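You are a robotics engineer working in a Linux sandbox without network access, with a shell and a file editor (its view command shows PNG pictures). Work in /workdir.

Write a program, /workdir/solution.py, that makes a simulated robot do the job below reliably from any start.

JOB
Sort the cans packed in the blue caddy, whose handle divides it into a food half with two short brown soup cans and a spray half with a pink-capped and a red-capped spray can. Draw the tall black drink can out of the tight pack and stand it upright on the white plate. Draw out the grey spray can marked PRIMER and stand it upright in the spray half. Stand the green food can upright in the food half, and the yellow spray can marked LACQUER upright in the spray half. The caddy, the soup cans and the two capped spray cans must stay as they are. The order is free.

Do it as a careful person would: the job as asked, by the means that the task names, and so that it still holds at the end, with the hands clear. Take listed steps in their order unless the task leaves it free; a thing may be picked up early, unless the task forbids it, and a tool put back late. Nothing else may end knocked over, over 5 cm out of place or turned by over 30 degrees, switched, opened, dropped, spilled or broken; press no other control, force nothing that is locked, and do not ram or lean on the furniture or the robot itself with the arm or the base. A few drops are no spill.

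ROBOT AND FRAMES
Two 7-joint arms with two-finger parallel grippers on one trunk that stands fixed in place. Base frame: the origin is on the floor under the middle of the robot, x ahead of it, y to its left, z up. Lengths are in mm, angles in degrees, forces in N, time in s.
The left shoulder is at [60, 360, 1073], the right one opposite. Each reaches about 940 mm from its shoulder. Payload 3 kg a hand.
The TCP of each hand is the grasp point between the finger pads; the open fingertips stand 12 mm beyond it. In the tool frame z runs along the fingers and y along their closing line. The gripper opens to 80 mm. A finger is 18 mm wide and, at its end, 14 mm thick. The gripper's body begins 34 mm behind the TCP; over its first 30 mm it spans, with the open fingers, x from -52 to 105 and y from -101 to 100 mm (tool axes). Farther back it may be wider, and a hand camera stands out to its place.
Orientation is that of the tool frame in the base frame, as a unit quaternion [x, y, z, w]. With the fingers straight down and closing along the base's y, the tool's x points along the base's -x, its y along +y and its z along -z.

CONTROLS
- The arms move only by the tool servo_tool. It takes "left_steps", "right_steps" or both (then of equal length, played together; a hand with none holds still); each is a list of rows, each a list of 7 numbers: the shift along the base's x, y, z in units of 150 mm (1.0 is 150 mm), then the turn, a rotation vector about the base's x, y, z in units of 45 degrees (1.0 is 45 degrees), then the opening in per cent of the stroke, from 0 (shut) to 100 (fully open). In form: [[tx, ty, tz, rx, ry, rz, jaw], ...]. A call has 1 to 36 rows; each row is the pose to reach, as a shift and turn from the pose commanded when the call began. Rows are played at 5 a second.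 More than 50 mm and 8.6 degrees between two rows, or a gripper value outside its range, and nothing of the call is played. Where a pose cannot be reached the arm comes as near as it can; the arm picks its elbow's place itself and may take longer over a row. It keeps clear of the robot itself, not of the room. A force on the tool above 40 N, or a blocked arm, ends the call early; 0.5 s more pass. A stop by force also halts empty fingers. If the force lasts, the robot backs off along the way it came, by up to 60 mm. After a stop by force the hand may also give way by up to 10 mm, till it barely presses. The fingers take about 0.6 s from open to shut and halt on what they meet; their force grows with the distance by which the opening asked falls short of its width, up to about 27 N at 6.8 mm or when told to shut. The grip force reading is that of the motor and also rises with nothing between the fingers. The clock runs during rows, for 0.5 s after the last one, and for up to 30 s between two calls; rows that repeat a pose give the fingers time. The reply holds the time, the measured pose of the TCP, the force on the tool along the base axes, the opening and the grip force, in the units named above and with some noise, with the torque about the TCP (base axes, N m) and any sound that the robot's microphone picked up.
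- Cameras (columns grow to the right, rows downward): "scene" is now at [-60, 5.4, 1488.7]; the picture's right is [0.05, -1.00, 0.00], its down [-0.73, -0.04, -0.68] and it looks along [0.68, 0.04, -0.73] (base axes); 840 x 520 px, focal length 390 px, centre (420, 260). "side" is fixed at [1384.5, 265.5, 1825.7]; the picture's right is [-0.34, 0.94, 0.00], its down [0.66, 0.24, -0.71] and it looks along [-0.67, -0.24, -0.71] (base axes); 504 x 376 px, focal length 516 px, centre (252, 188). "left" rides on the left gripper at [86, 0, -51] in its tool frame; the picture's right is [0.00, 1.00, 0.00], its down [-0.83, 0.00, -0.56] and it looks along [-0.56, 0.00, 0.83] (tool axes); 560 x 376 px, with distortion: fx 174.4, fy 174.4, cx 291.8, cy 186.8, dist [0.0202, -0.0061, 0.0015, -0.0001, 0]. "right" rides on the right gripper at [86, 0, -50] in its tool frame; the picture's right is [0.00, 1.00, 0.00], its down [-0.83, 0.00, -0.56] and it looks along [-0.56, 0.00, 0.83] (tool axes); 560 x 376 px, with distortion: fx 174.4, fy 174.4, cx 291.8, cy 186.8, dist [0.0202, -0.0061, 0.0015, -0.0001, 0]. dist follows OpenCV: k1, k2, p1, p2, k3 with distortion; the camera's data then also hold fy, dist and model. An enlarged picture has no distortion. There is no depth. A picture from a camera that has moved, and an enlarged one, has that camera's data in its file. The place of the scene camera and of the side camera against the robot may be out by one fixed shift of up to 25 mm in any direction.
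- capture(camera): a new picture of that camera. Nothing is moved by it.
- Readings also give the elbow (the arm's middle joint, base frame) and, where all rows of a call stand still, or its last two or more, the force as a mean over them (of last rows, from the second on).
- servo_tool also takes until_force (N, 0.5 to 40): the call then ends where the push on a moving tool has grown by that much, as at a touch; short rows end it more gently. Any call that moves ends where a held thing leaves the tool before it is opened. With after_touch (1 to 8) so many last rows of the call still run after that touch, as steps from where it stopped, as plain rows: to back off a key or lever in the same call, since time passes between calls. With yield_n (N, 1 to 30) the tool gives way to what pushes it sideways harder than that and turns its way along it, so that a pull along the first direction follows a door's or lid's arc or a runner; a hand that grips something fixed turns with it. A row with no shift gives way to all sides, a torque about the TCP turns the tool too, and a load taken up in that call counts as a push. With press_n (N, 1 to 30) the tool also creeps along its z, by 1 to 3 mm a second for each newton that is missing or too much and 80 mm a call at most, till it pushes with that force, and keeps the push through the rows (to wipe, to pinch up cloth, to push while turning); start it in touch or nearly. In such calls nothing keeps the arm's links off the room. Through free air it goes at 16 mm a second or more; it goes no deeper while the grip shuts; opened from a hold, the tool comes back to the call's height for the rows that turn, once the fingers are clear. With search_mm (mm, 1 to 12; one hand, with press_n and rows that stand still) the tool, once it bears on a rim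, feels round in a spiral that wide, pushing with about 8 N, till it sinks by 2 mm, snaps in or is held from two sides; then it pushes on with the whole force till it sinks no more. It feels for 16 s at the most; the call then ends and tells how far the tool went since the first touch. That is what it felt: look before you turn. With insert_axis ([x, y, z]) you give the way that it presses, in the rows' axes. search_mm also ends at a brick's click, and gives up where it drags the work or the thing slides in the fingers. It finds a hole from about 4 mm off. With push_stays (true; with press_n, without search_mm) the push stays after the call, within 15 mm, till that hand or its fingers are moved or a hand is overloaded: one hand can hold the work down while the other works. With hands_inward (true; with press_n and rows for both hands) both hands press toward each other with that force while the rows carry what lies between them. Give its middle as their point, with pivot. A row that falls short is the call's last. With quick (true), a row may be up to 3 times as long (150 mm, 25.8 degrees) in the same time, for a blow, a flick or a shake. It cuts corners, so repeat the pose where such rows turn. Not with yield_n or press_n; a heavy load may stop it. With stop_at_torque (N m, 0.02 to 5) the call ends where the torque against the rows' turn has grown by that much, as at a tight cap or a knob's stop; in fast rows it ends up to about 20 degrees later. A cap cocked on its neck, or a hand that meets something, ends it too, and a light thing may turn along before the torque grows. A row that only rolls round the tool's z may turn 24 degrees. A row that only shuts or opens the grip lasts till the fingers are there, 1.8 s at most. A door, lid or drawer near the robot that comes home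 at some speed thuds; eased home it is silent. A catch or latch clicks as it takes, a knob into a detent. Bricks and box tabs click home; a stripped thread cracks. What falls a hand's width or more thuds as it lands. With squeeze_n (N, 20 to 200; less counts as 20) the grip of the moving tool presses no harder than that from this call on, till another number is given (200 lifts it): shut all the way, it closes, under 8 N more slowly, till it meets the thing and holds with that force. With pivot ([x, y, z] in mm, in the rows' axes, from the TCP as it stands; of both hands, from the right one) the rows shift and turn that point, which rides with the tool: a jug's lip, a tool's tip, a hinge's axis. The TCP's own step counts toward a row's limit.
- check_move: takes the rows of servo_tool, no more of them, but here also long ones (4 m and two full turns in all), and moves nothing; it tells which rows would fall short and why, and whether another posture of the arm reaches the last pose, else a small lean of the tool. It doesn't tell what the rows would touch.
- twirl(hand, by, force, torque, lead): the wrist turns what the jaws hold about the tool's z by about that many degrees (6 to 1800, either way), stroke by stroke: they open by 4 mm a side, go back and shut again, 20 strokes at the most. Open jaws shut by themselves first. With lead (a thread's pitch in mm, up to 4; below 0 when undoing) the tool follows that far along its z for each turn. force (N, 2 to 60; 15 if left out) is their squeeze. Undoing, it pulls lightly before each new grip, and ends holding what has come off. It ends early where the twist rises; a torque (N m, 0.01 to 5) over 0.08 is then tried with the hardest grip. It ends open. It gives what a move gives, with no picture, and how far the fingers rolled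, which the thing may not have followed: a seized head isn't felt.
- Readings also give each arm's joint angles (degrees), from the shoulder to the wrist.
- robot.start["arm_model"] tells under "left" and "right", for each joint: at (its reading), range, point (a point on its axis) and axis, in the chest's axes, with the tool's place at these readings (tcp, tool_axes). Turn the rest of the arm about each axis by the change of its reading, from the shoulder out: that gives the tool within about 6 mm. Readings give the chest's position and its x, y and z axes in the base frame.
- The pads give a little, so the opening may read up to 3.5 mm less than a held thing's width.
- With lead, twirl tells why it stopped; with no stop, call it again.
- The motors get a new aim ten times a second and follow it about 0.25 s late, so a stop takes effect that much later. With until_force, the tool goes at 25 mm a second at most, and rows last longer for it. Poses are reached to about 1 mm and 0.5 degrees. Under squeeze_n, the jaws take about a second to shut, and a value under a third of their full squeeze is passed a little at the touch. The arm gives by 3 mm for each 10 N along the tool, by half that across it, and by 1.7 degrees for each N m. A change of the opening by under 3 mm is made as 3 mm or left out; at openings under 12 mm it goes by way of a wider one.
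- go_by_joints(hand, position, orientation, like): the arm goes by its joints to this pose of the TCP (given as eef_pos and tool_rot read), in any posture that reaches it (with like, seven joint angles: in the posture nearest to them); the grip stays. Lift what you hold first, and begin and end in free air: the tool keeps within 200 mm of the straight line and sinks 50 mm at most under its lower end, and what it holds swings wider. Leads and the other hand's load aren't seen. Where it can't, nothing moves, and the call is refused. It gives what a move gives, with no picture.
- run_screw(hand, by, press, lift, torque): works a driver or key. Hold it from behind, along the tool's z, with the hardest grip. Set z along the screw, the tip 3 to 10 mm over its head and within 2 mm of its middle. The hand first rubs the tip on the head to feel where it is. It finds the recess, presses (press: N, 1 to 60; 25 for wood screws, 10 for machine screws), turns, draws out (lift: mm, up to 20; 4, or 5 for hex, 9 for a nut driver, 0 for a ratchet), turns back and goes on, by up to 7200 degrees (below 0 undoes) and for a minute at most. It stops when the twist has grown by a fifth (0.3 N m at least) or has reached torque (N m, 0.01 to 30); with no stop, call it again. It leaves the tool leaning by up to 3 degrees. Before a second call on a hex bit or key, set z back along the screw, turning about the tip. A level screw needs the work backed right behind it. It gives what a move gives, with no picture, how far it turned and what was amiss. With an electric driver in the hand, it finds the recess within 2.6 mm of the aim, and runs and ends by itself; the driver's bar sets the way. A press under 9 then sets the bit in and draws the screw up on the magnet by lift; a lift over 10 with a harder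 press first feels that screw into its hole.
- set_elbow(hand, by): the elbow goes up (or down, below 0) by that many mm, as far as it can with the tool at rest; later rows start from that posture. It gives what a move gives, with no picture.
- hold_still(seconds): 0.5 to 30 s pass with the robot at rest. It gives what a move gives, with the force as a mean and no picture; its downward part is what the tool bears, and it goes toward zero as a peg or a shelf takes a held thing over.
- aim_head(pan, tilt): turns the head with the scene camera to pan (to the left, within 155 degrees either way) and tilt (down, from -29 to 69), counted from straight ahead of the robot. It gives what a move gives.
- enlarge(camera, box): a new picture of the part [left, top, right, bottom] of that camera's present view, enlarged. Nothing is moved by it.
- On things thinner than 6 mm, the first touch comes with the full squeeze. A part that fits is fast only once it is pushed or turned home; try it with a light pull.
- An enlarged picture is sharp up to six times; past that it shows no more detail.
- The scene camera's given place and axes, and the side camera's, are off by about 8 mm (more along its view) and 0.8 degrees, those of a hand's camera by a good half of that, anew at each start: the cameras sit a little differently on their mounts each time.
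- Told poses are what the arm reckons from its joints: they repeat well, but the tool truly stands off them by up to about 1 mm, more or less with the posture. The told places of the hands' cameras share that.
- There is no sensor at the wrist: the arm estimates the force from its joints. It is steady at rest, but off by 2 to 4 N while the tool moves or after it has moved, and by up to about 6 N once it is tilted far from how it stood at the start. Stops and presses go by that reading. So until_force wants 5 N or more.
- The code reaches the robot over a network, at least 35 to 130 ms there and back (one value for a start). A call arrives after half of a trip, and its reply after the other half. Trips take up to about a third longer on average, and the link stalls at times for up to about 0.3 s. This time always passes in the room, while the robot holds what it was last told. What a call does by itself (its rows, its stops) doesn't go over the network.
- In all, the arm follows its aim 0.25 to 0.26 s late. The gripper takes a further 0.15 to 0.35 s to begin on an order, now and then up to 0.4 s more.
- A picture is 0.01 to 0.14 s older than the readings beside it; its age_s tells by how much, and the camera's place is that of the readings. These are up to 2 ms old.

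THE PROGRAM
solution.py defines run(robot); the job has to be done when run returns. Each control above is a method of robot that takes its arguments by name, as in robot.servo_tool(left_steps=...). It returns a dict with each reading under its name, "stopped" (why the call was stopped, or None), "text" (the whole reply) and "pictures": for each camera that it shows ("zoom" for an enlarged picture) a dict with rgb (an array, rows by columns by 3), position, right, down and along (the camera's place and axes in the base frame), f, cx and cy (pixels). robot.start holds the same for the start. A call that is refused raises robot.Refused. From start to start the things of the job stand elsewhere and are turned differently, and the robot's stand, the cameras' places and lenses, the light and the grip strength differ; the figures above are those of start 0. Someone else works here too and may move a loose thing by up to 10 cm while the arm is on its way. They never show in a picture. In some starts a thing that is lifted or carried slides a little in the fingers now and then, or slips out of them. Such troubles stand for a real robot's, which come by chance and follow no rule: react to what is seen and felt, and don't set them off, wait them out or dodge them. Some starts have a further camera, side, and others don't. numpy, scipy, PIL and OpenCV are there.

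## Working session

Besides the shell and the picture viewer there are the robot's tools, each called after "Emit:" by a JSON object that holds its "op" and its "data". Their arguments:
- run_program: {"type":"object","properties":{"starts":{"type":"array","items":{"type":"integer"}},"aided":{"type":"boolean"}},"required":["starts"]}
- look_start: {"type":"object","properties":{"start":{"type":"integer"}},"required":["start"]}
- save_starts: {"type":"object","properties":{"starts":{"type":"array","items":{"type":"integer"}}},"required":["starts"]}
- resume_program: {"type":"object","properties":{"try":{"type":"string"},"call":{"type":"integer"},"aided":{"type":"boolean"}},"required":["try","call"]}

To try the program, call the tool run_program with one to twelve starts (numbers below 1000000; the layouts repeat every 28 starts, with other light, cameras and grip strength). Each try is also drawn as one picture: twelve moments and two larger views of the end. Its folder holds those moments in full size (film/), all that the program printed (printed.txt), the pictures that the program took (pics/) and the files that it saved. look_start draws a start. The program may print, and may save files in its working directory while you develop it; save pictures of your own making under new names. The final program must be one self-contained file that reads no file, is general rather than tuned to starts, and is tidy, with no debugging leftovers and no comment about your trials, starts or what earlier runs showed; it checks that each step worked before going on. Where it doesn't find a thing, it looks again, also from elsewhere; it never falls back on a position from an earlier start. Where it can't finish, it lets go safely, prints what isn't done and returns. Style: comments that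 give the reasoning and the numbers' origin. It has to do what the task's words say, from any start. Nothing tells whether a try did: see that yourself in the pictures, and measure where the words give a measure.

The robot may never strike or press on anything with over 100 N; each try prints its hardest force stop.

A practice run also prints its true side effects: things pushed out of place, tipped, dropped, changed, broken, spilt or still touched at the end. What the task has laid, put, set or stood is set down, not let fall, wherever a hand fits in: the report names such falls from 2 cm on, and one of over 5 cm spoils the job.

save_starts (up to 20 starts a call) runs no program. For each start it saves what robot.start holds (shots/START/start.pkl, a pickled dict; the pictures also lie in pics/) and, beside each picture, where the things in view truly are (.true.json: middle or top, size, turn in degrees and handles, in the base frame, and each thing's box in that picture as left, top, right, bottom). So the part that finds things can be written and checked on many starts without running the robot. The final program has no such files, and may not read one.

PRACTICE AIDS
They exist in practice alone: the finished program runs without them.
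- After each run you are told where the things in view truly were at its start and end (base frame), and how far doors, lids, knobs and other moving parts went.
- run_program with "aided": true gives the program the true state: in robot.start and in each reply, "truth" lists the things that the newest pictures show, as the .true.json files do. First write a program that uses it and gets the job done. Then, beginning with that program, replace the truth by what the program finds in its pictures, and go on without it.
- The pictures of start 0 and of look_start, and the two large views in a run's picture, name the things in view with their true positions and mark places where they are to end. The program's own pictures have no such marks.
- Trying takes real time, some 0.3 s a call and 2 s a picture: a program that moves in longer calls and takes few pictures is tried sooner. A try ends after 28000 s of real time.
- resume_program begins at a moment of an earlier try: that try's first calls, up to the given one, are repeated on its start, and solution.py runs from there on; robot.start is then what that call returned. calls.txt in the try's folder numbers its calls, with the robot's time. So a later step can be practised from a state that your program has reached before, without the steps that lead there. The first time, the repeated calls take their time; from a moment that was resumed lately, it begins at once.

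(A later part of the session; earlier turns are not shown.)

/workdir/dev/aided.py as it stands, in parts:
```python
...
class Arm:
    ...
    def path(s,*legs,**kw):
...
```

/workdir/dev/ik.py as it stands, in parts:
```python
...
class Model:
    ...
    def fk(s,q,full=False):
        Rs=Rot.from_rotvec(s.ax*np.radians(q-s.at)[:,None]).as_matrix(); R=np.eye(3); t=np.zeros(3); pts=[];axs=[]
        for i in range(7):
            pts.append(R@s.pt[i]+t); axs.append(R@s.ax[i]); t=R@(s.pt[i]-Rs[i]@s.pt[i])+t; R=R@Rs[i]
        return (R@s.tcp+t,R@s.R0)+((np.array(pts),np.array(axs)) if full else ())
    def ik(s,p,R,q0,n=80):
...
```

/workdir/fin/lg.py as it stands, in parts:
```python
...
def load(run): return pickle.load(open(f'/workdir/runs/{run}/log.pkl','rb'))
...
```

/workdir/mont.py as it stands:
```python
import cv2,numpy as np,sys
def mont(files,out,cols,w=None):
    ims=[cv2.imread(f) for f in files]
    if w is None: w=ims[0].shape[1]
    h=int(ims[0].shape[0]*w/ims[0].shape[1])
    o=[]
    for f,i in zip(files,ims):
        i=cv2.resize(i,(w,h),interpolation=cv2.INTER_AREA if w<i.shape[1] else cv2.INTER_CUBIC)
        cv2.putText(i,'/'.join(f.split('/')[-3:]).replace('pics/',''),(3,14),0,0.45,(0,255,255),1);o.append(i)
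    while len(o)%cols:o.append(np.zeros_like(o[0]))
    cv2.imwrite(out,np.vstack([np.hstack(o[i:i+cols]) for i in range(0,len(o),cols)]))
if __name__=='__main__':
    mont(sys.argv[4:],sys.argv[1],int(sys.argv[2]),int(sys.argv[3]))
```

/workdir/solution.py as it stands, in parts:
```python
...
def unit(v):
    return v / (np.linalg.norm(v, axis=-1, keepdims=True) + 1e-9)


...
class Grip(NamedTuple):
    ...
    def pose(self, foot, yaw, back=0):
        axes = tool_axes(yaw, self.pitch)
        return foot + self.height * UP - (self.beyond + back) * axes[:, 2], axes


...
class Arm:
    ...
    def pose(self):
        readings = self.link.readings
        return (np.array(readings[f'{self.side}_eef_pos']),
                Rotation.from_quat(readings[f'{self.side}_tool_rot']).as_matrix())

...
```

View /workdir/runs/012_start75/film.png

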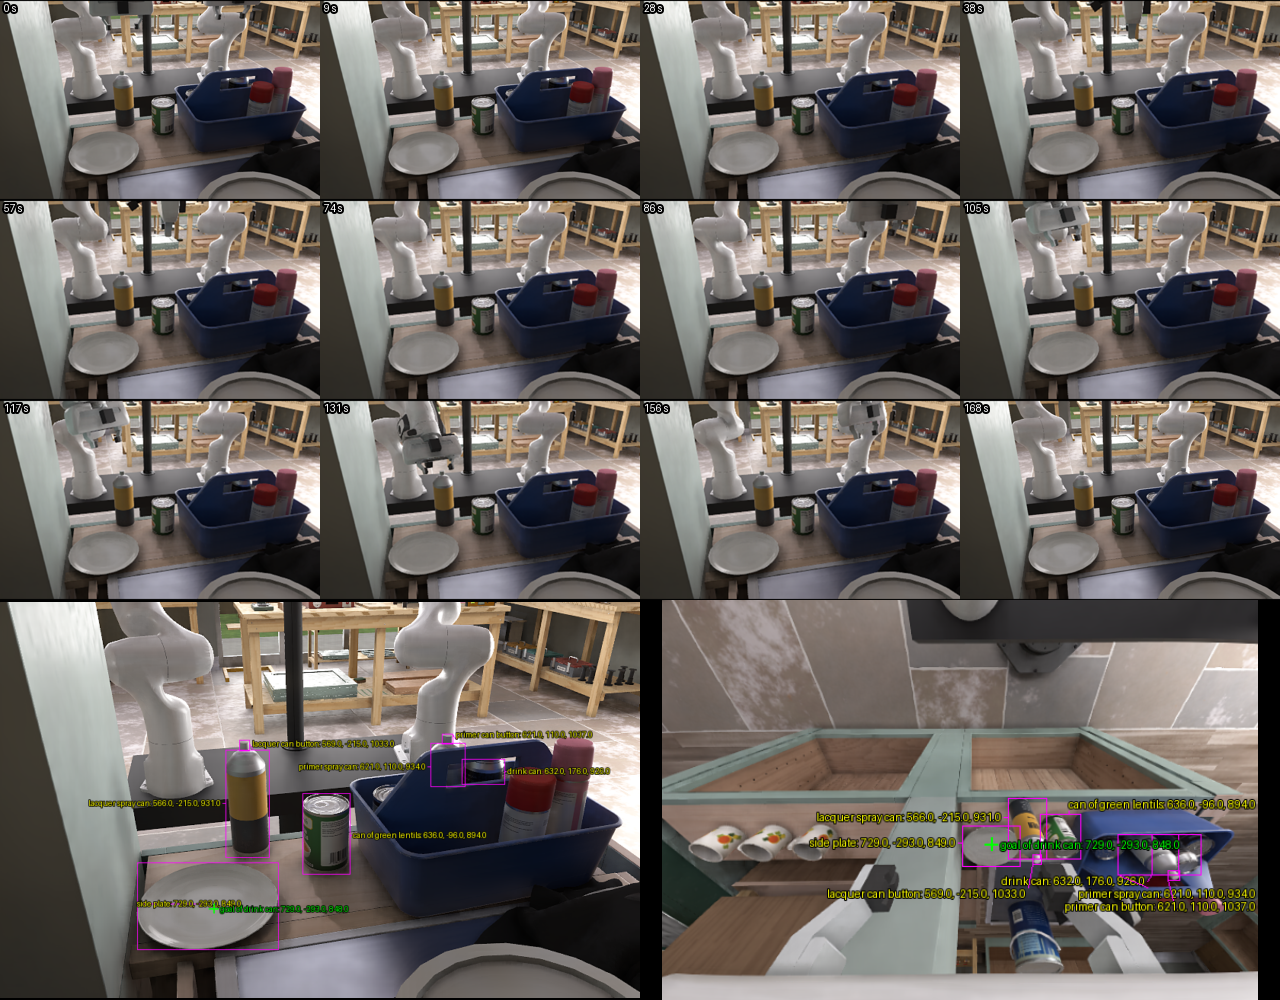

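```bash
cd /workdir/fin && python3 lg.py 012_start69 0 45 1 | cut -c1-110; cd ..; ls runs/012_start75/pics | head -8; python3 mont.py v/m4.png 3 520 $(ls runs/012_start75/pics/*.png | head -3) $(ls runs/012_start69/pics/*.png | head -3)
```

```text
1 servo r [ -44 -377  295] y-0 p90 w80 q[ 19   0   4 109   0  71  24] el[ 137 -327 1389] 
4 servo l [-299  141  411] y-0 p90 w80 q[ -2 -52  -2 136  -1  96  -3] el[-138  357 1333] 
5 servo r [ -44 -377  410] y-0 p90 w80 q[19  1  4 91  0 88 24] el[ 140 -326 1388] 
7 servo r [-300 -377  409] y-0 p90 w80 q[ 24 -39  11 128   7  91  33] el[ -71 -402 1369] 
8 servo l [-301  120  410] y-0 p90 w80 q[ -1 -53   1 136   0  97  -1] el[-141  356 1330] 
10 servo r [-300 -600  410] y-0 p90 w80 q[ 19 -54 -10 136  -8  98  12] el[-131 -442 1325] 
10 find_caddy [640.  180.  792.5 -41. ]
13 servo l [ 30  10 313] y-41 p90 w80 q[  8   7   2  97   0  76 -30] el[ 179  339 1376] 
14 servo l [ 29  12 312] y-41 p90 w80 q[  8   6   2  98   0  75 -30] el[ 176  340 1378] 
17 servo l [  4 -47 293] y-111 p90 w80 q[  9   5   8 103  -1  72 -94] el[ 167  332 1380] 
19 servo l [-104 -112  292] y-71 p80 w80 q[ 12 -13  12 125  11  61 -52] el[  65  341 1399] 
21 servo l [  36 -102  284] y-41 p90 w80 q[ 10  14  12  92  -2  74 -19] el[ 210  317 1360] 
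24 servo l [  37 -102  300] y-41 p70 w80 q[  7   4  12 109   9  49 -27] el[ 159  330 1383] 
26 servo l [-39  60 359] y-0 p90 w80 q[  0  -7   6 108   0  79   6] el[ 103  351 1397] 
29 servo l [-301  120  410] y-0 p90 w80 q[  0 -53   0 136   0  96   0] el[-141  358 1330] 
31 servo r [-101 -290  360] y-0 p85 w80 q[ 26  -4   9 105  -2  75  35] el[ 107 -323 1394] 
32 servo r [-100 -290  360] y-0 p85 w80 q[ 26  -4   9 105  -2  75  35] el[ 107 -323 1394] 
34 servo r [ -21 -300  340] y-60 p90 w80 q[23 10  6 90 -1 80 90] el[ 181 -298 1370] 
37 servo r [   0 -250  329] y0 p90 w80 q[22 20 12 78 -4 83 34] el[ 222 -275 1344] 
39 servo r [ -20 -221  341] y80 p90 w80 q[ 18  20  22  77  -7  84 -41] el[ 222 -276 1344] 
39 see red c v2 [57.2 48.8] 0.94/0.38
39 see pink  v2 [ 50.5 114.6] 0.72/0.44
39 see prime v2 [-59.3 -36.3] 0.78/0.75
39 see drink v2 [-58.6  36.3] 0.84/0.44
39 see soup  v2 [-58.9 112.7] 0.90/0.85
39 see soup  v2 [ -59.7 -113.2] 0.85/0.41
39 see lacqu v6 [ 106.1 -235. ] 0.87/0.36
39 see green v6 [ -82.5 -250.3] 0.63/0.34
39 see plate v6 [  20.8 -423.4] 1.08/0.91
39 survey [620.   240.12 839.88  -0.06]
000_left.json
000_left.png
000_right.json
000_right.png
000_scene.json
000_scene.png
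000_side.json
000_side.png
```

View /workdir/v/m4.png

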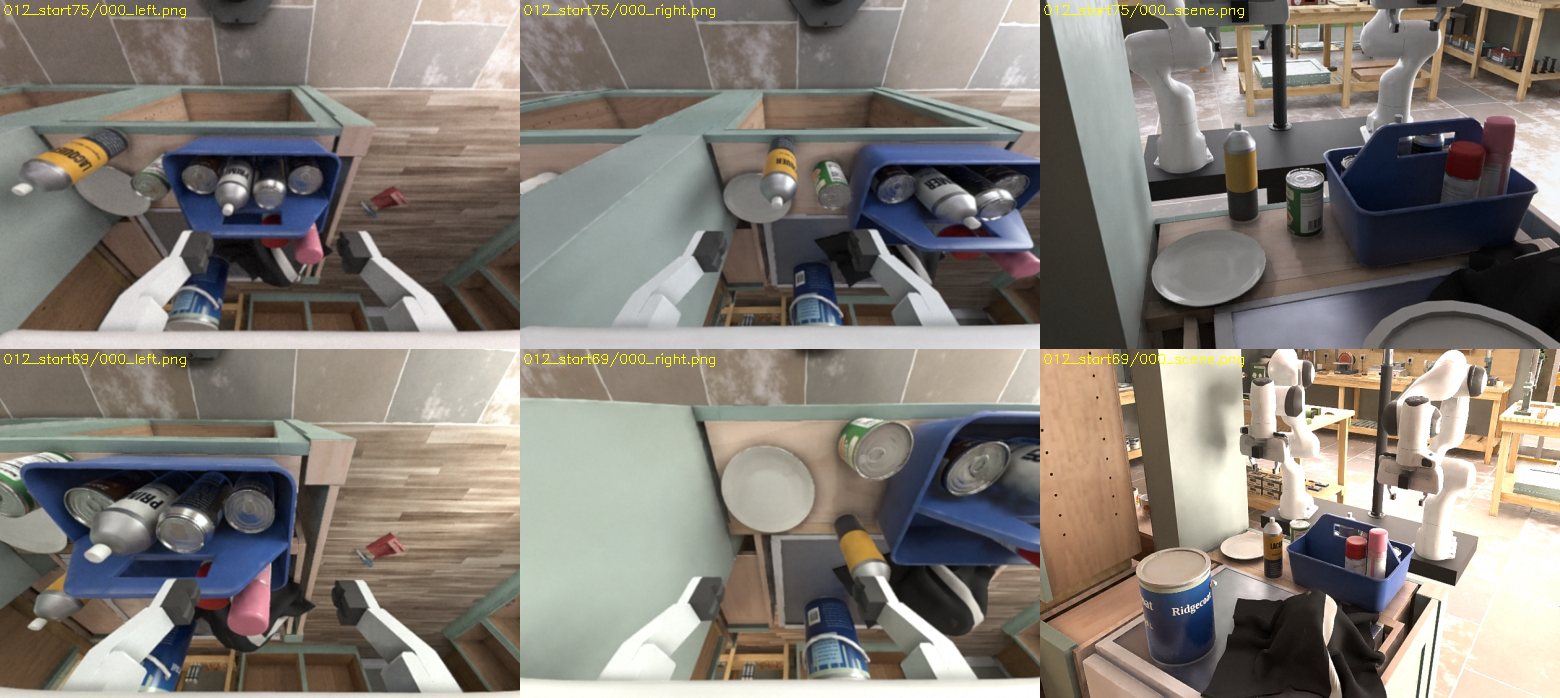

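```bash
cd /workdir; ls runs/012_start75/pics/*.png | sed -n 5,7p;  ls runs/012_start69/pics/*.png | head -7; python3 mont.py v/m4.png 3 520 $(ls runs/012_start75/pics/*.png | grep -v /000_| head -3) $(ls runs/012_start69/pics/*.png | grep -v /000_ | head -3); python3 - <<'E'
import pickle,numpy as np
for s in range(40):
    st=pickle.load(open(f'shots/{s}/start.pkl','rb')); print(s,st['pictures']['scene']['position'].round().astype(int),'S' if 'side' in st['pictures'] else '','H' if 'head pan, tilt' in st else '',end=' | ')
E
```

```text
runs/012_start75/pics/007_left.png
runs/012_start75/pics/009_right.png
runs/012_start75/pics/010_scene.png
runs/012_start69/pics/000_left.png
runs/012_start69/pics/000_right.png
runs/012_start69/pics/000_scene.png
runs/012_start69/pics/000_side.png
runs/012_start69/pics/007_left.png
runs/012_start69/pics/009_right.png
runs/012_start69/pics/010_scene.png
0 [ -60    5 1489] S H | 1 [ -47   12 1513] S H | 2 [ 791  176 1798] S  | 3 [ -69   21 1480] S H | 4 [ -55    0 1496] S H | 5 [1869  776 1627] S  | 6 [1220 -309 1328] S  | 7 [1402 -268 1261] S  | 8 [1374 -233 1258] S  | 9 [1284 -292 1267] S  | 10 [1490  662 1392] S  | 11 [1334  381 1272] S  | 12 [ -66   14 1482] S H | 13 [1251 -260 1364] S  | 14 [1412 -289 1312] S  | 15 [1484  657 1308] S  | 16 [ -56   -7 1495] S H | 17 [1319  109 1357] S  | 18 [1664 -389 1454] S  | 19 [1381 -262 1296] S  | 20 [1324 -159 1319] S  | 21 [ -66   18 1483] S H | 22 [ -56   29 1502] S H | 23 [ 825  244 1782] S  | 24 [ -62  -10 1486] S H | 25 [ -63    8 1485] S H | 26 [1782  963 1537] S  | 27 [ -60    3 1488] S H | 28 [ -48  -19 1512] S H | 29 [1171  644 1230] S  | 30 [1598 -475 1364] S  | 31 [ 593  122 2227] S  | 32 [ -57  -10 1494] S H | 33 [1662 -391 1406] S  | 34 [1276   95 1352] S  | 35 [1514  682 1449] S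  | 36 [ 624  115 2212] S  | 37 [ 511  122 2219] S  | 38 [1468  729 1314] S  | 39 [1350 -306 1344] S  | 
```

View /workdir/v/m4.png

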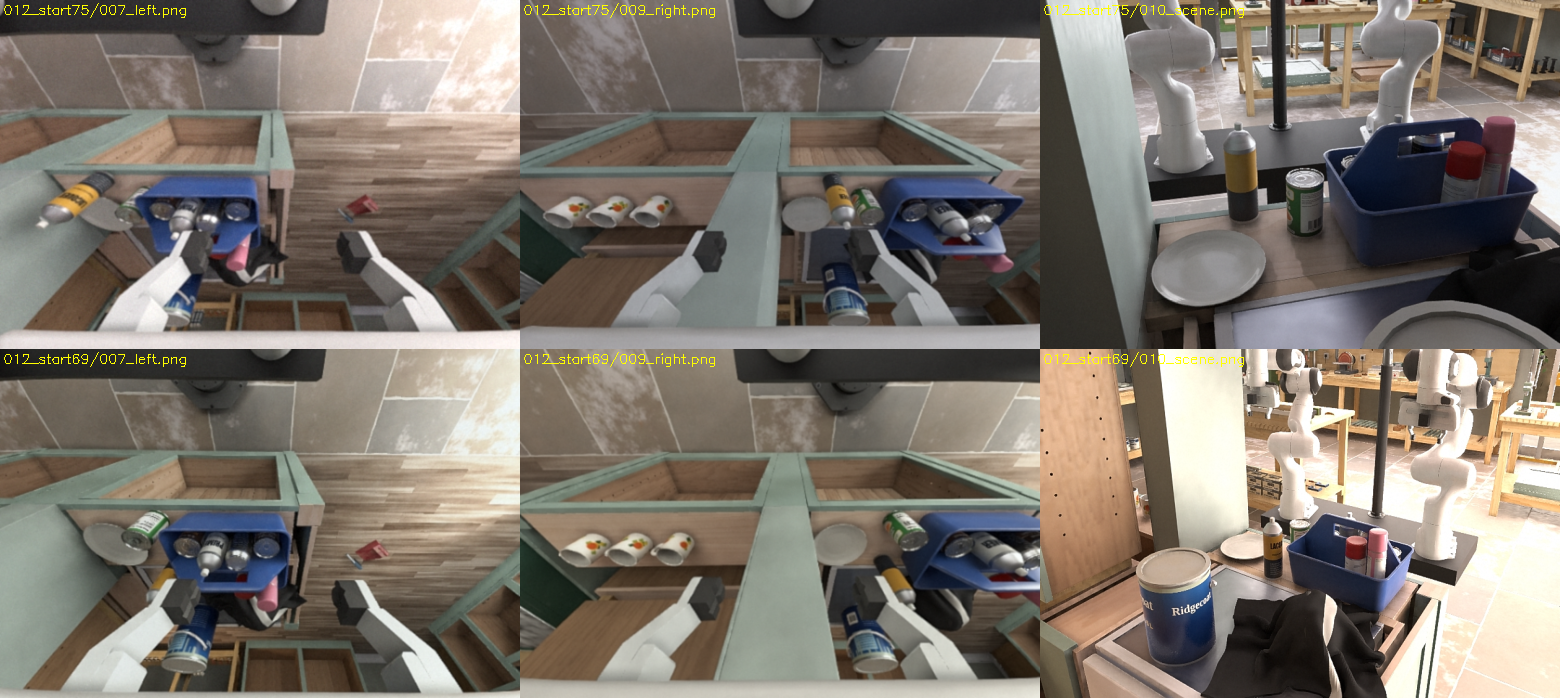

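```bash
cd /workdir/fin && python3 lg.py 012_start69 40 200 1 | cut -c1-150
```

```text
50 servo r [  48 -276  300] y35 p70 w76 q[14 13 15 99 -1 49 -6] el[ 198 -304 1364] 
50 see green v10 [  15.7 -362. ] 0.51/0.44
50 see plate v10 [  20.4 -423.8] 0.86/0.57
50 see lacqu v10 [ 106.5 -235.4] 0.99/0.44
50 choose_yaw ('lacquer', 34, 26.1)
52 servo r [  68 -261  300] y34 p45 w76 q[ 12  11  18 113   5  12 -12] el[ 191 -307 1368] 
53 set_e r [  68 -261  299] y34 p45 w76 q[ 12  11  18 113   5  12 -11] el[ 191 -307 1367] 
53 see lacqu v11 [ 107.2 -235.7] 1.02/0.44
55 servo r [  68 -261  199] y34 p45 w76 q[ 13  20  16 117   3  -1 -11] el[ 231 -296 1344] 
56 set_e r [  68 -261  199] y34 p45 w76 q[ 13  20  16 117   3  -1 -11] el[ 231 -296 1344] 
56 see lacqu v12 [ 107.2 -235. ] 0.91/0.67
57 servo r [  78 -254  187] y34 p45 w76 q[ 14  23  16 115   3  -2 -11] el[ 244 -292 1334] 
60 servo r [ 105 -238  155] y34 p45 w76 q[ 18  30  11 108   2  -2 -10] el[ 272 -272 1305] 
61 servo r [ 105 -237  155] y34 p45 w76 q[ 18  30  11 108   2  -2 -10] el[ 272 -272 1305] 
63 servo r [ 104 -237  155] y34 p45 w63 q[ 18  30  11 108   2  -2 -10] el[ 272 -272 1305] 
63 take ('lacquer', 63.2, 33.3)
64 servo r [ 104 -237  176] y34 p45 w63 q[ 18  28  12 108   2   0 -10] el[ 263 -276 1314] 
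64 measure_slide ('lacquer', 0, 63.2)
64 route ('lacquer', 150)
66 servo r [ 105 -237  305] y34 p46 w63 q[ 20  18  10 102   4  16 -10] el[ 220 -288 1348] 
66 measure_slide ('lacquer', 0, 63.2)
67 servo r [  86 -178  306] y50 p45 w63 q[ 13  22  23  97  14  20 -30] el[ 237 -287 1338] 
69 servo r [  69 -117  306] y50 p45 w63 q[ 21  25  19  92   7  20 -21] el[ 243 -261 1325] 
70 set_e r [  69 -117  305] y50 p45 w63 q[ 21  25  19  92   7  20 -21] el[ 243 -261 1325] 
70 servo r [  69 -117  295] y50 p45 w63 q[ 21  26  19  92   7  19 -21] el[ 244 -260 1323] 
72 servo r [  70 -117  234] y95 p45 w63 q[  1  44  44  76  15  49 -73] el[ 323 -297 1256] 
74 servo r [  71 -118  184] y95 p45 w63 q[  1  47  43  79  15  44 -76] el[ 332 -298 1244] 
76 servo r [  71 -117  161] y95 p45 w63 q[  2  49  43  80  15  42 -77] el[ 336 -297 1235] (right hand): the force on the tool changed by as muc
76 feel_down ('lacquer', 1.4)
78 servo r [  71 -117  161] y95 p45 w72 q[  1  49  43  80  15  41 -78] el[ 336 -298 1235] 
79 servo r [  71 -118  235] y95 p45 w72 q[  1  44  44  76  15  48 -73] el[ 322 -298 1258] 
81 servo r [  71 -117  300] y50 p45 w72 q[ 21  26  19  91   6  20 -20] el[ 246 -260 1322] 
83 servo r [  26 -168  299] y50 p70 w72 q[ 23  21  15  88   0  53 -14] el[ 223 -268 1341] 
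83 see green v16 [-133.5 -130.3] 0.29/0.22
83 see plate v16 [  34.3 -313.9] 0.38/0.37
83 see lacqu v16 [  69.3 -114.1] 0.89/0.32
86 servo r [-101 -290  360] y-0 p85 w72 q[ 24  -4  10 106  -2  75  35] el[ 106 -323 1394] 
89 servo r [-299 -600  410] y-0 p90 w72 q[ 16 -53  -9 136  -7  97  10] el[-133 -428 1328] 
92 servo l [-41  61 361] y-0 p90 w80 q[  0  -8   6 108   1  79   6] el[ 100  352 1397] 
94 servo l [  70 -113  300] y0 p70 w80 q[  9  10  13 101 -13  51  29] el[ 189  319 1370] 
94 see green v17 [  32.6 -349.3] 0.39/0.37
94 see plate v17 [  19.3 -424.1] 1.00/0.62
94 see lacqu v17 [  69.7 -114.1] 1.02/0.31
94 choose_yaw ('lacquer', 0, 14.8)
96 servo l [  64 -115  300] y0 p70 w80 q[ 10   9  14 103 -13  51  29] el[ 184  320 1372] 
97 set_e l [  64 -115  300] y0 p70 w80 q[ 10   9  14 103 -13  51  29] el[ 185  320 1372] 
97 see lacqu v18 [  70.  -114.5] 1.00/0.20
99 servo l [  64 -115  232] y-0 p85 w80 q[ 9 18 14 96 -7 62 25] el[ 231  314 1348] 
100 set_e l [  64 -115  232] y-0 p85 w80 q[ 9 18 14 96 -7 62 25] el[ 231  314 1348] 
100 see lacqu v19 [  69.7 -114.5] 1.03/0.21
101 servo l [  64 -114  217] y0 p85 w80 q[ 9 19 14 96 -8 61 26] el[ 235  312 1344] 
104 servo l [  68 -115  173] y-0 p85 w80 q[ 9 22 13 98 -8 56 26] el[ 249  310 1335] 
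105 servo l [  68 -114  173] y-0 p85 w80 q[ 9 22 13 99 -8 55 26] el[ 248  311 1335] 
106 servo l [  69 -114  173] y-0 p85 w63 q[ 9 22 13 99 -8 55 25] el[ 249  311 1335] 
106 take ('lacquer', 62.9, 33.0)
108 servo l [  68 -114  181] y0 p85 w63 q[ 9 22 13 98 -8 56 26] el[ 246  311 1337] 
109 servo l [ 68 -95 183] y0 p85 w63 q[  8  20  13 100  -8  56  24] el[ 241  317 1341] 
110 servo l [ 68 -75 183] y0 p85 w63 q[  6  19  12 102  -7  55  22] el[ 236  322 1345] 
112 servo l [ 68 -57 191] y-0 p85 w45 q[  5  18  12 103  -6  55  19] el[ 231  328 1349] (left hand): the held thing left the tool; the comman
115 servo l [ 69 -57 198] y-0 p84 w72 q[  5  17  12 102  -5  55  18] el[ 229  329 1351] 
116 servo l [ 68 -56 222] y-0 p85 w72 q[  5  16  12 100  -5  59  19] el[ 223  329 1354] 
117 servo l [ 70 -57 235] y-0 p85 w72 q[ 5 16 12 99 -4 60 18] el[ 221  329 1356] 
118 servo l [ 69 -57 299] y-0 p70 w72 q[  6   6  12 106  -9  49  22] el[ 174  332 1378] 
120 servo l [ 70 -56 301] y0 p70 w80 q[  5   6  12 106  -9  49  22] el[ 174  332 1378] 
120 see green v21 [  37.8 -306.9] 0.36/0.33
120 see plate v21 [  20.4 -424.1] 0.93/0.57
120 see lacqu v21 [ 68.7 -68.8] 0.86/0.32
120 choose_yaw ('lacquer', 0, 15.5)
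121 servo l [ 62 -69 299] y0 p70 w80 q[  6   6  12 107 -10  48  24] el[ 170  330 1379] 
122 set_e l [ 62 -69 300] y0 p70 w80 q[  6   6  12 107 -10  48  24] el[ 170  330 1379] 
122 see lacqu v22 [ 68.7 -68.8] 0.94/0.21
123 servo l [ 63 -70 232] y-0 p85 w80 q[  6  16  12 100  -5  61  20] el[ 219  325 1356] 
124 set_e l [ 63 -69 232] y-0 p85 w80 q[  6  16  12 100  -6  61  20] el[ 219  325 1356] 
124 see lacqu v23 [ 68.4 -68.8] 0.77/0.20
125 servo l [ 64 -68 218] y0 p85 w80 q[  6  16  12 100  -6  59  21] el[ 224  325 1353] 
128 servo l [ 66 -69 172] y-0 p85 w80 q[  6  19  12 103  -7  53  21] el[ 237  323 1345] 
129 servo l [ 68 -69 172] y-0 p85 w80 q[  6  20  12 103  -7  53  21] el[ 238  323 1344] 
131 servo l [ 68 -69 172] y-0 p85 w63 q[  6  19  12 103  -7  53  21] el[ 238  323 1344] 
131 take ('lacquer', 62.9, 32.7)
132 servo l [ 68 -69 182] y0 p85 w63 q[  6  19  12 102  -7  55  21] el[ 236  323 1345] 
133 servo l [ 67 -60 183] y0 p85 w63 q[  6  18  12 103  -6  54  20] el[ 233  326 1348] 
134 servo l [ 67 -53 183] y-0 p85 w63 q[  5  18  12 104  -6  54  19] el[ 232  328 1349] 
135 servo l [ 67 -44 183] y0 p85 w63 q[  5  17  11 104  -6  54  19] el[ 229  330 1351] 
136 servo l [ 67 -36 182] y-0 p85 w63 q[  4  17  11 104  -6  54  18] el[ 230  332 1350] 
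138 servo l [ 68 -37 172] y-0 p85 w63 q[  4  18  11 105  -6  53  18] el[ 233  332 1349] (left hand): the force on the tool changed by as much
138 feel_down ('lacquer', -0.3)
139 servo l [ 67 -36 172] y-0 p85 w72 q[  4  18  11 105  -6  52  18] el[ 232  332 1349] 
141 servo l [ 66 -36 235] y-0 p85 w72 q[  4  14  11 101  -4  61  17] el[ 215  333 1359] 
142 servo l [ 68 -36 300] y-0 p70 w72 q[  4   5  11 108  -8  48  20] el[ 167  336 1381] 
143 servo l [ 68 -37 300] y-0 p70 w72 q[  4   5  11 108  -8  48  20] el[ 168  336 1380] 
143 see green v25 [  37.5 -303.2] 0.36/0.28
143 see plate v25 [  17.4 -423. ] 0.91/0.57
143 see lacqu v25 [ 67.6 -36.2] 0.93/0.34
145 servo l [-39  61 361] y0 p89 w72 q[  0  -7   6 108   1  79   6] el[ 102  351 1397] 
147 servo l [-300  119  408] y-0 p90 w72 q[ -1 -53   1 136   0  96  -1] el[-141  356 1330] 
150 servo r [-101 -292  360] y-0 p85 w72 q[ 22  -4  12 106  -2  75  35] el[ 105 -323 1394] 
152 servo r [-117  -75  300] y35 p70 w77 q[ 32  13  21  98 -13  51  22] el[ 168 -259 1364] 
152 see green v26 [ -82.9 -248.8] 0.60/0.43
152 see plate v26 [  20.  -421.5] 0.76/0.52
152 see prime v26 [-59.3 -35.9] 0.98/0.48
152 choose_yaw ('primer', 40, 3.9)
154 servo r [-95 -67 301] y40 p45 w77 q[ 32  10  16 112 -30  14  33] el[ 162 -269 1370] 
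155 set_e r [-94 -66 301] y40 p45 w77 q[ 32  10  16 112 -30  15  33] el[ 162 -269 1369] 
155 see prime v27 [-59.3 -36.3] 0.92/0.36
157 servo r [-94 -65 202] y40 p45 w77 q[ 42  18   3 113 -52   5  54] el[ 191 -238 1347] 
158 set_e r [-94 -65 202] y40 p45 w77 q[ 42  18   3 113 -52   5  54] el[ 191 -238 1347] 
158 see prime v28 [-58.9 -35.9] 0.79/0.53
159 servo r [-86 -59 191] y40 p45 w77 q[ 42  21   2 111 -53   5  55] el[ 199 -230 1338] 
162 servo r [-61 -38 160] y40 p45 w77 q[ 43  29   1 104 -53   4  55] el[ 223 -205 1310] 
163 servo r [-61 -38 159] y40 p45 w77 q[ 43  29   1 104 -53   4  55] el[ 224 -206 1310] 
165 servo r [-61 -38 159] y40 p45 w64 q[ 43  29   1 104 -53   4  55] el[ 224 -206 1310] 
165 take ('primer', 63.5, 32.7)
166 servo r [-62 -38 179] y40 p45 w64 q[ 41  27   4 104 -50   6  52] el[ 220 -215 1318] 
166 measure_slide ('primer', 0, 63.5)
166 route ('primer', 240)
169 servo r [-62 -38 395] y40 p45 w64 q[ 28  14  23  94 -24  29  24] el[ 179 -260 1360] 
169 measure_slide ('primer', 0, 63.5)
171 servo r [  4 -77 397] y50 p45 w64 q[16 19 30 90 -6 29 -4] el[ 211 -273 1349] 
172 servo r [  68 -118  395] y50 p45 w64 q[ 12  24  30  82  -4  32 -12] el[ 242 -279 1332] 
173 set_e r [  69 -118  395] y50 p45 w64 q[ 12  24  30  82  -4  32 -12] el[ 242 -278 1331] 
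175 servo r [  69 -117  294] y50 p45 w64 q[ 12  28  29  92  -5  19 -13] el[ 258 -276 1319] 
177 servo r [  71 -118  242] y90 p45 w64 q[ -3  45  50  79   8  44 -66] el[ 324 -311 1259] (right hand): the arm was blocked (forearm on somethi
179 servo r [  69 -117  294] y50 p45 w64 q[ 16  27  24  92   0  19 -16] el[ 251 -268 1321] 
181 servo r [  68 -117  395] y50 p45 w64 q[ 17  23  25  82   0  32 -14] el[ 236 -272 1333] 
183 servo r [  4 -77 397] y50 p45 w64 q[21 18 25 90 -2 29 -7] el[ 206 -267 1350] 
184 servo r [-61 -38 396] y40 p45 w63 q[ 34  14  16  94 -21  28  22] el[ 173 -256 1361] 
187 servo r [-64 -38 179] y40 p45 w63 q[ 46  26  -2 106 -44   4  48] el[ 210 -207 1319] 
188 servo r [-62 -38 171] y53 p45 w63 q[ 27  30  20 106 -36   2  23] el[ 247 -235 1310] (right hand): the force on the tool changed by as muc
190 servo r [-63 -37 168] y55 p45 w63 q[ 23  31  24 107 -35   2  18] el[ 255 -241 1306] (right hand): the force on the tool changed by as muc
191 servo r [-62 -39 166] y58 p46 w63 q[ 20  31  27 107 -34   2  14] el[ 261 -246 1304] (right hand): the force on the tool changed by as muc
192 servo r [-64 -38 163] y64 p46 w63 q[ 10  35  38 106 -33   4   3] el[ 283 -267 1293] (right hand): the force on the tool changed by as muc
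192 feel_down ('primer', 3.5)
194 servo r [-64 -37 164] y64 p46 w72 q[ 11  35  38 106 -33   5   3] el[ 282 -266 1293] 
195 servo r [-65 -37 235] y64 p47 w72 q[  4  31  48 105 -28  13  -1] el[ 265 -285 1316] 
196 servo r [-64 -37 300] y50 p46 w72 q[ 13  21  38 102 -28  18  17] el[ 219 -271 1344] 
198 servo r [-120  -75  300] y35 p70 w77 q[ 16  15  39  99 -20  52  27] el[ 183 -271 1362] 
198 see green v32 [ -82.2 -247.7] 0.65/0.54
198 see plate v32 [  22.7 -421.9] 0.76/0.53
198 see prime v32 [-59.5 -37.1] 1.00/0.51
198 choose_yaw ('primer', 40, 4.8)
200 servo r [-95 -66 300] y40 p45 w77 q[ 17  12  32 111 -38  17  38] el[ 175 -279 1368] 
```

```bash
cd /workdir/dev && cat > sw.py <<'E'
from ik import *
sys.path.insert(0,'../fin'); import main as F
np.set_printoptions(suppress=True,linewidth=200)
M=Model('right')
def swivel(q):
    t,R,pts,axs=M.fk(np.array(q,float),True); S,E,W=pts[1],pts[3],pts[5]; u=unit(W-S); up=unit(np.array([0,0,1.])-u[2]*u); rt=np.cross(u,up); e=E-S
    return np.degrees(np.arctan2(e@rt,e@up))
def gap(q,C):
    t,R,pts,axs=M.fk(np.array(q,float),True); P=np.linspace(pts[3],pts[5],40)
    return np.hypot(np.maximum(C[0]-141-P[:,0],0),np.maximum(P[:,1]-(C[1]-550),0)).min()
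def follow(q,pose,n=15):
    t,R=M.fk(q); rv=Rot.from_matrix(pose[1]@R.T).as_rotvec()
    for i in range(1,n+1): q,e=M.ik(t+(pose[0]-t)*i/n,Rot.from_rotvec(rv*i/n).as_matrix()@R,q)
    return q,e
if __name__=='__main__':
  C=np.array([620,240,839.3])
  for q in([21,25,19,92,7,20,-21],[1,44,44,76,15,49,-73],[2,49,43,80,15,42,-77],[32,13,21,98,-13,51,22],[43,29,1,104,-53,4,55],[28,14,23,94,-24,29,24],[12,24,30,82,-4,32,-12],[12,28,29,92,-5,19,-13],[-3,45,50,79,8,44,-66]):
    print(q,round(swivel(q)),round(gap(q,C)))
  G=F.SPRAY_GRIP; U=F.UP; slot=C+[71,-114,4]; f=C+[-59,-36,4]
  q=np.array([43,29,1,104,-53,4,55.])
  for pose in(G.pose(f+236*U,40),G.pose(slot+236*U,50),G.pose(slot+135*U,50),G.pose(slot+75*U,95),G.pose(slot,95)):
    q,e=follow(q,pose); print(q.round(),round(swivel(q)),round(gap(q,C)),round(e,1))
E
python3 sw.py; grep -n set_elbow /workdir/runs/010_start19/solution.py /workdir/runs/009_start19/solution.py | cut -c1-250;  tail -12 /workdir/runs/009_start19/printed.txt | cut -c1-200
```

```text
[21, 25, 19, 92, 7, 20, -21] 8 191
[1, 44, 44, 76, 15, 49, -73] 30 111
[2, 49, 43, 80, 15, 42, -77] 31 109
[32, 13, 21, 98, -13, 51, 22] 5 280
[43, 29, 1, 104, -53, 4, 55] 0 253
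[28, 14, 23, 94, -24, 29, 24] 6 265
[12, 24, 30, 82, -4, 32, -12] 13 176
[12, 28, 29, 92, -5, 19, -13] 14 171
[-3, 45, 50, 79, 8, 44, -66] 34 104
[ 27.  14.  24.  94. -24.  30.  24.] 6 264 0.0
[ 11.  25.  32.  82.  -5.  32. -12.] 14 175 0.0
[ 11.  28.  31.  93.  -6.  19. -12.] 15 170 0.0
[ -7.  51.  57.  76.  -1.  47. -65.] 42 85 0.0
[ -6.  56.  55.  80.  -2.  41. -69.] 43 78 0.0
/workdir/runs/009_start19/solution.py:160:        r=robot.set_elbow(hand='right',by=by); print(r['time_s'],r['text'][:300],r['right_elbow'],r['right_joint angles'])
left_finger_force: 0.1
left_joint angles: [-9.0, -37.6, -0.7, 127.5, -0.4, 89.8, -9.6]
left_elbow: [-66.0, 340.8, 137 [-30.2, -424.1, 1380.2] [26.8, -33.9, -12.0, 150.9, 11.9, 18.7, -25.6]
79.1 time_s: 79.1
left_eef_pos: [400.1, 419.8, 1250.0]
left_tool_rot: [0.001, 1.0, 0.0, 0.002]
left_wrist_force: [0.0, -0.6, 1.5]
left_torque: [0.1, -0.1, -0.3]
left_gripper_width: 80.0
left_finger_force: 0.1
left_joint angles: [-9.0, -37.6, -0.7, 127.5, -0.4, 89.8, -9.7]
left_elbow: [-66.0, 340.8, 1374. [-30.2, -425.0, 1380.0] [26.8, -33.9, -12.0, 150.9, 11.7, 18.7, -25.5]
```

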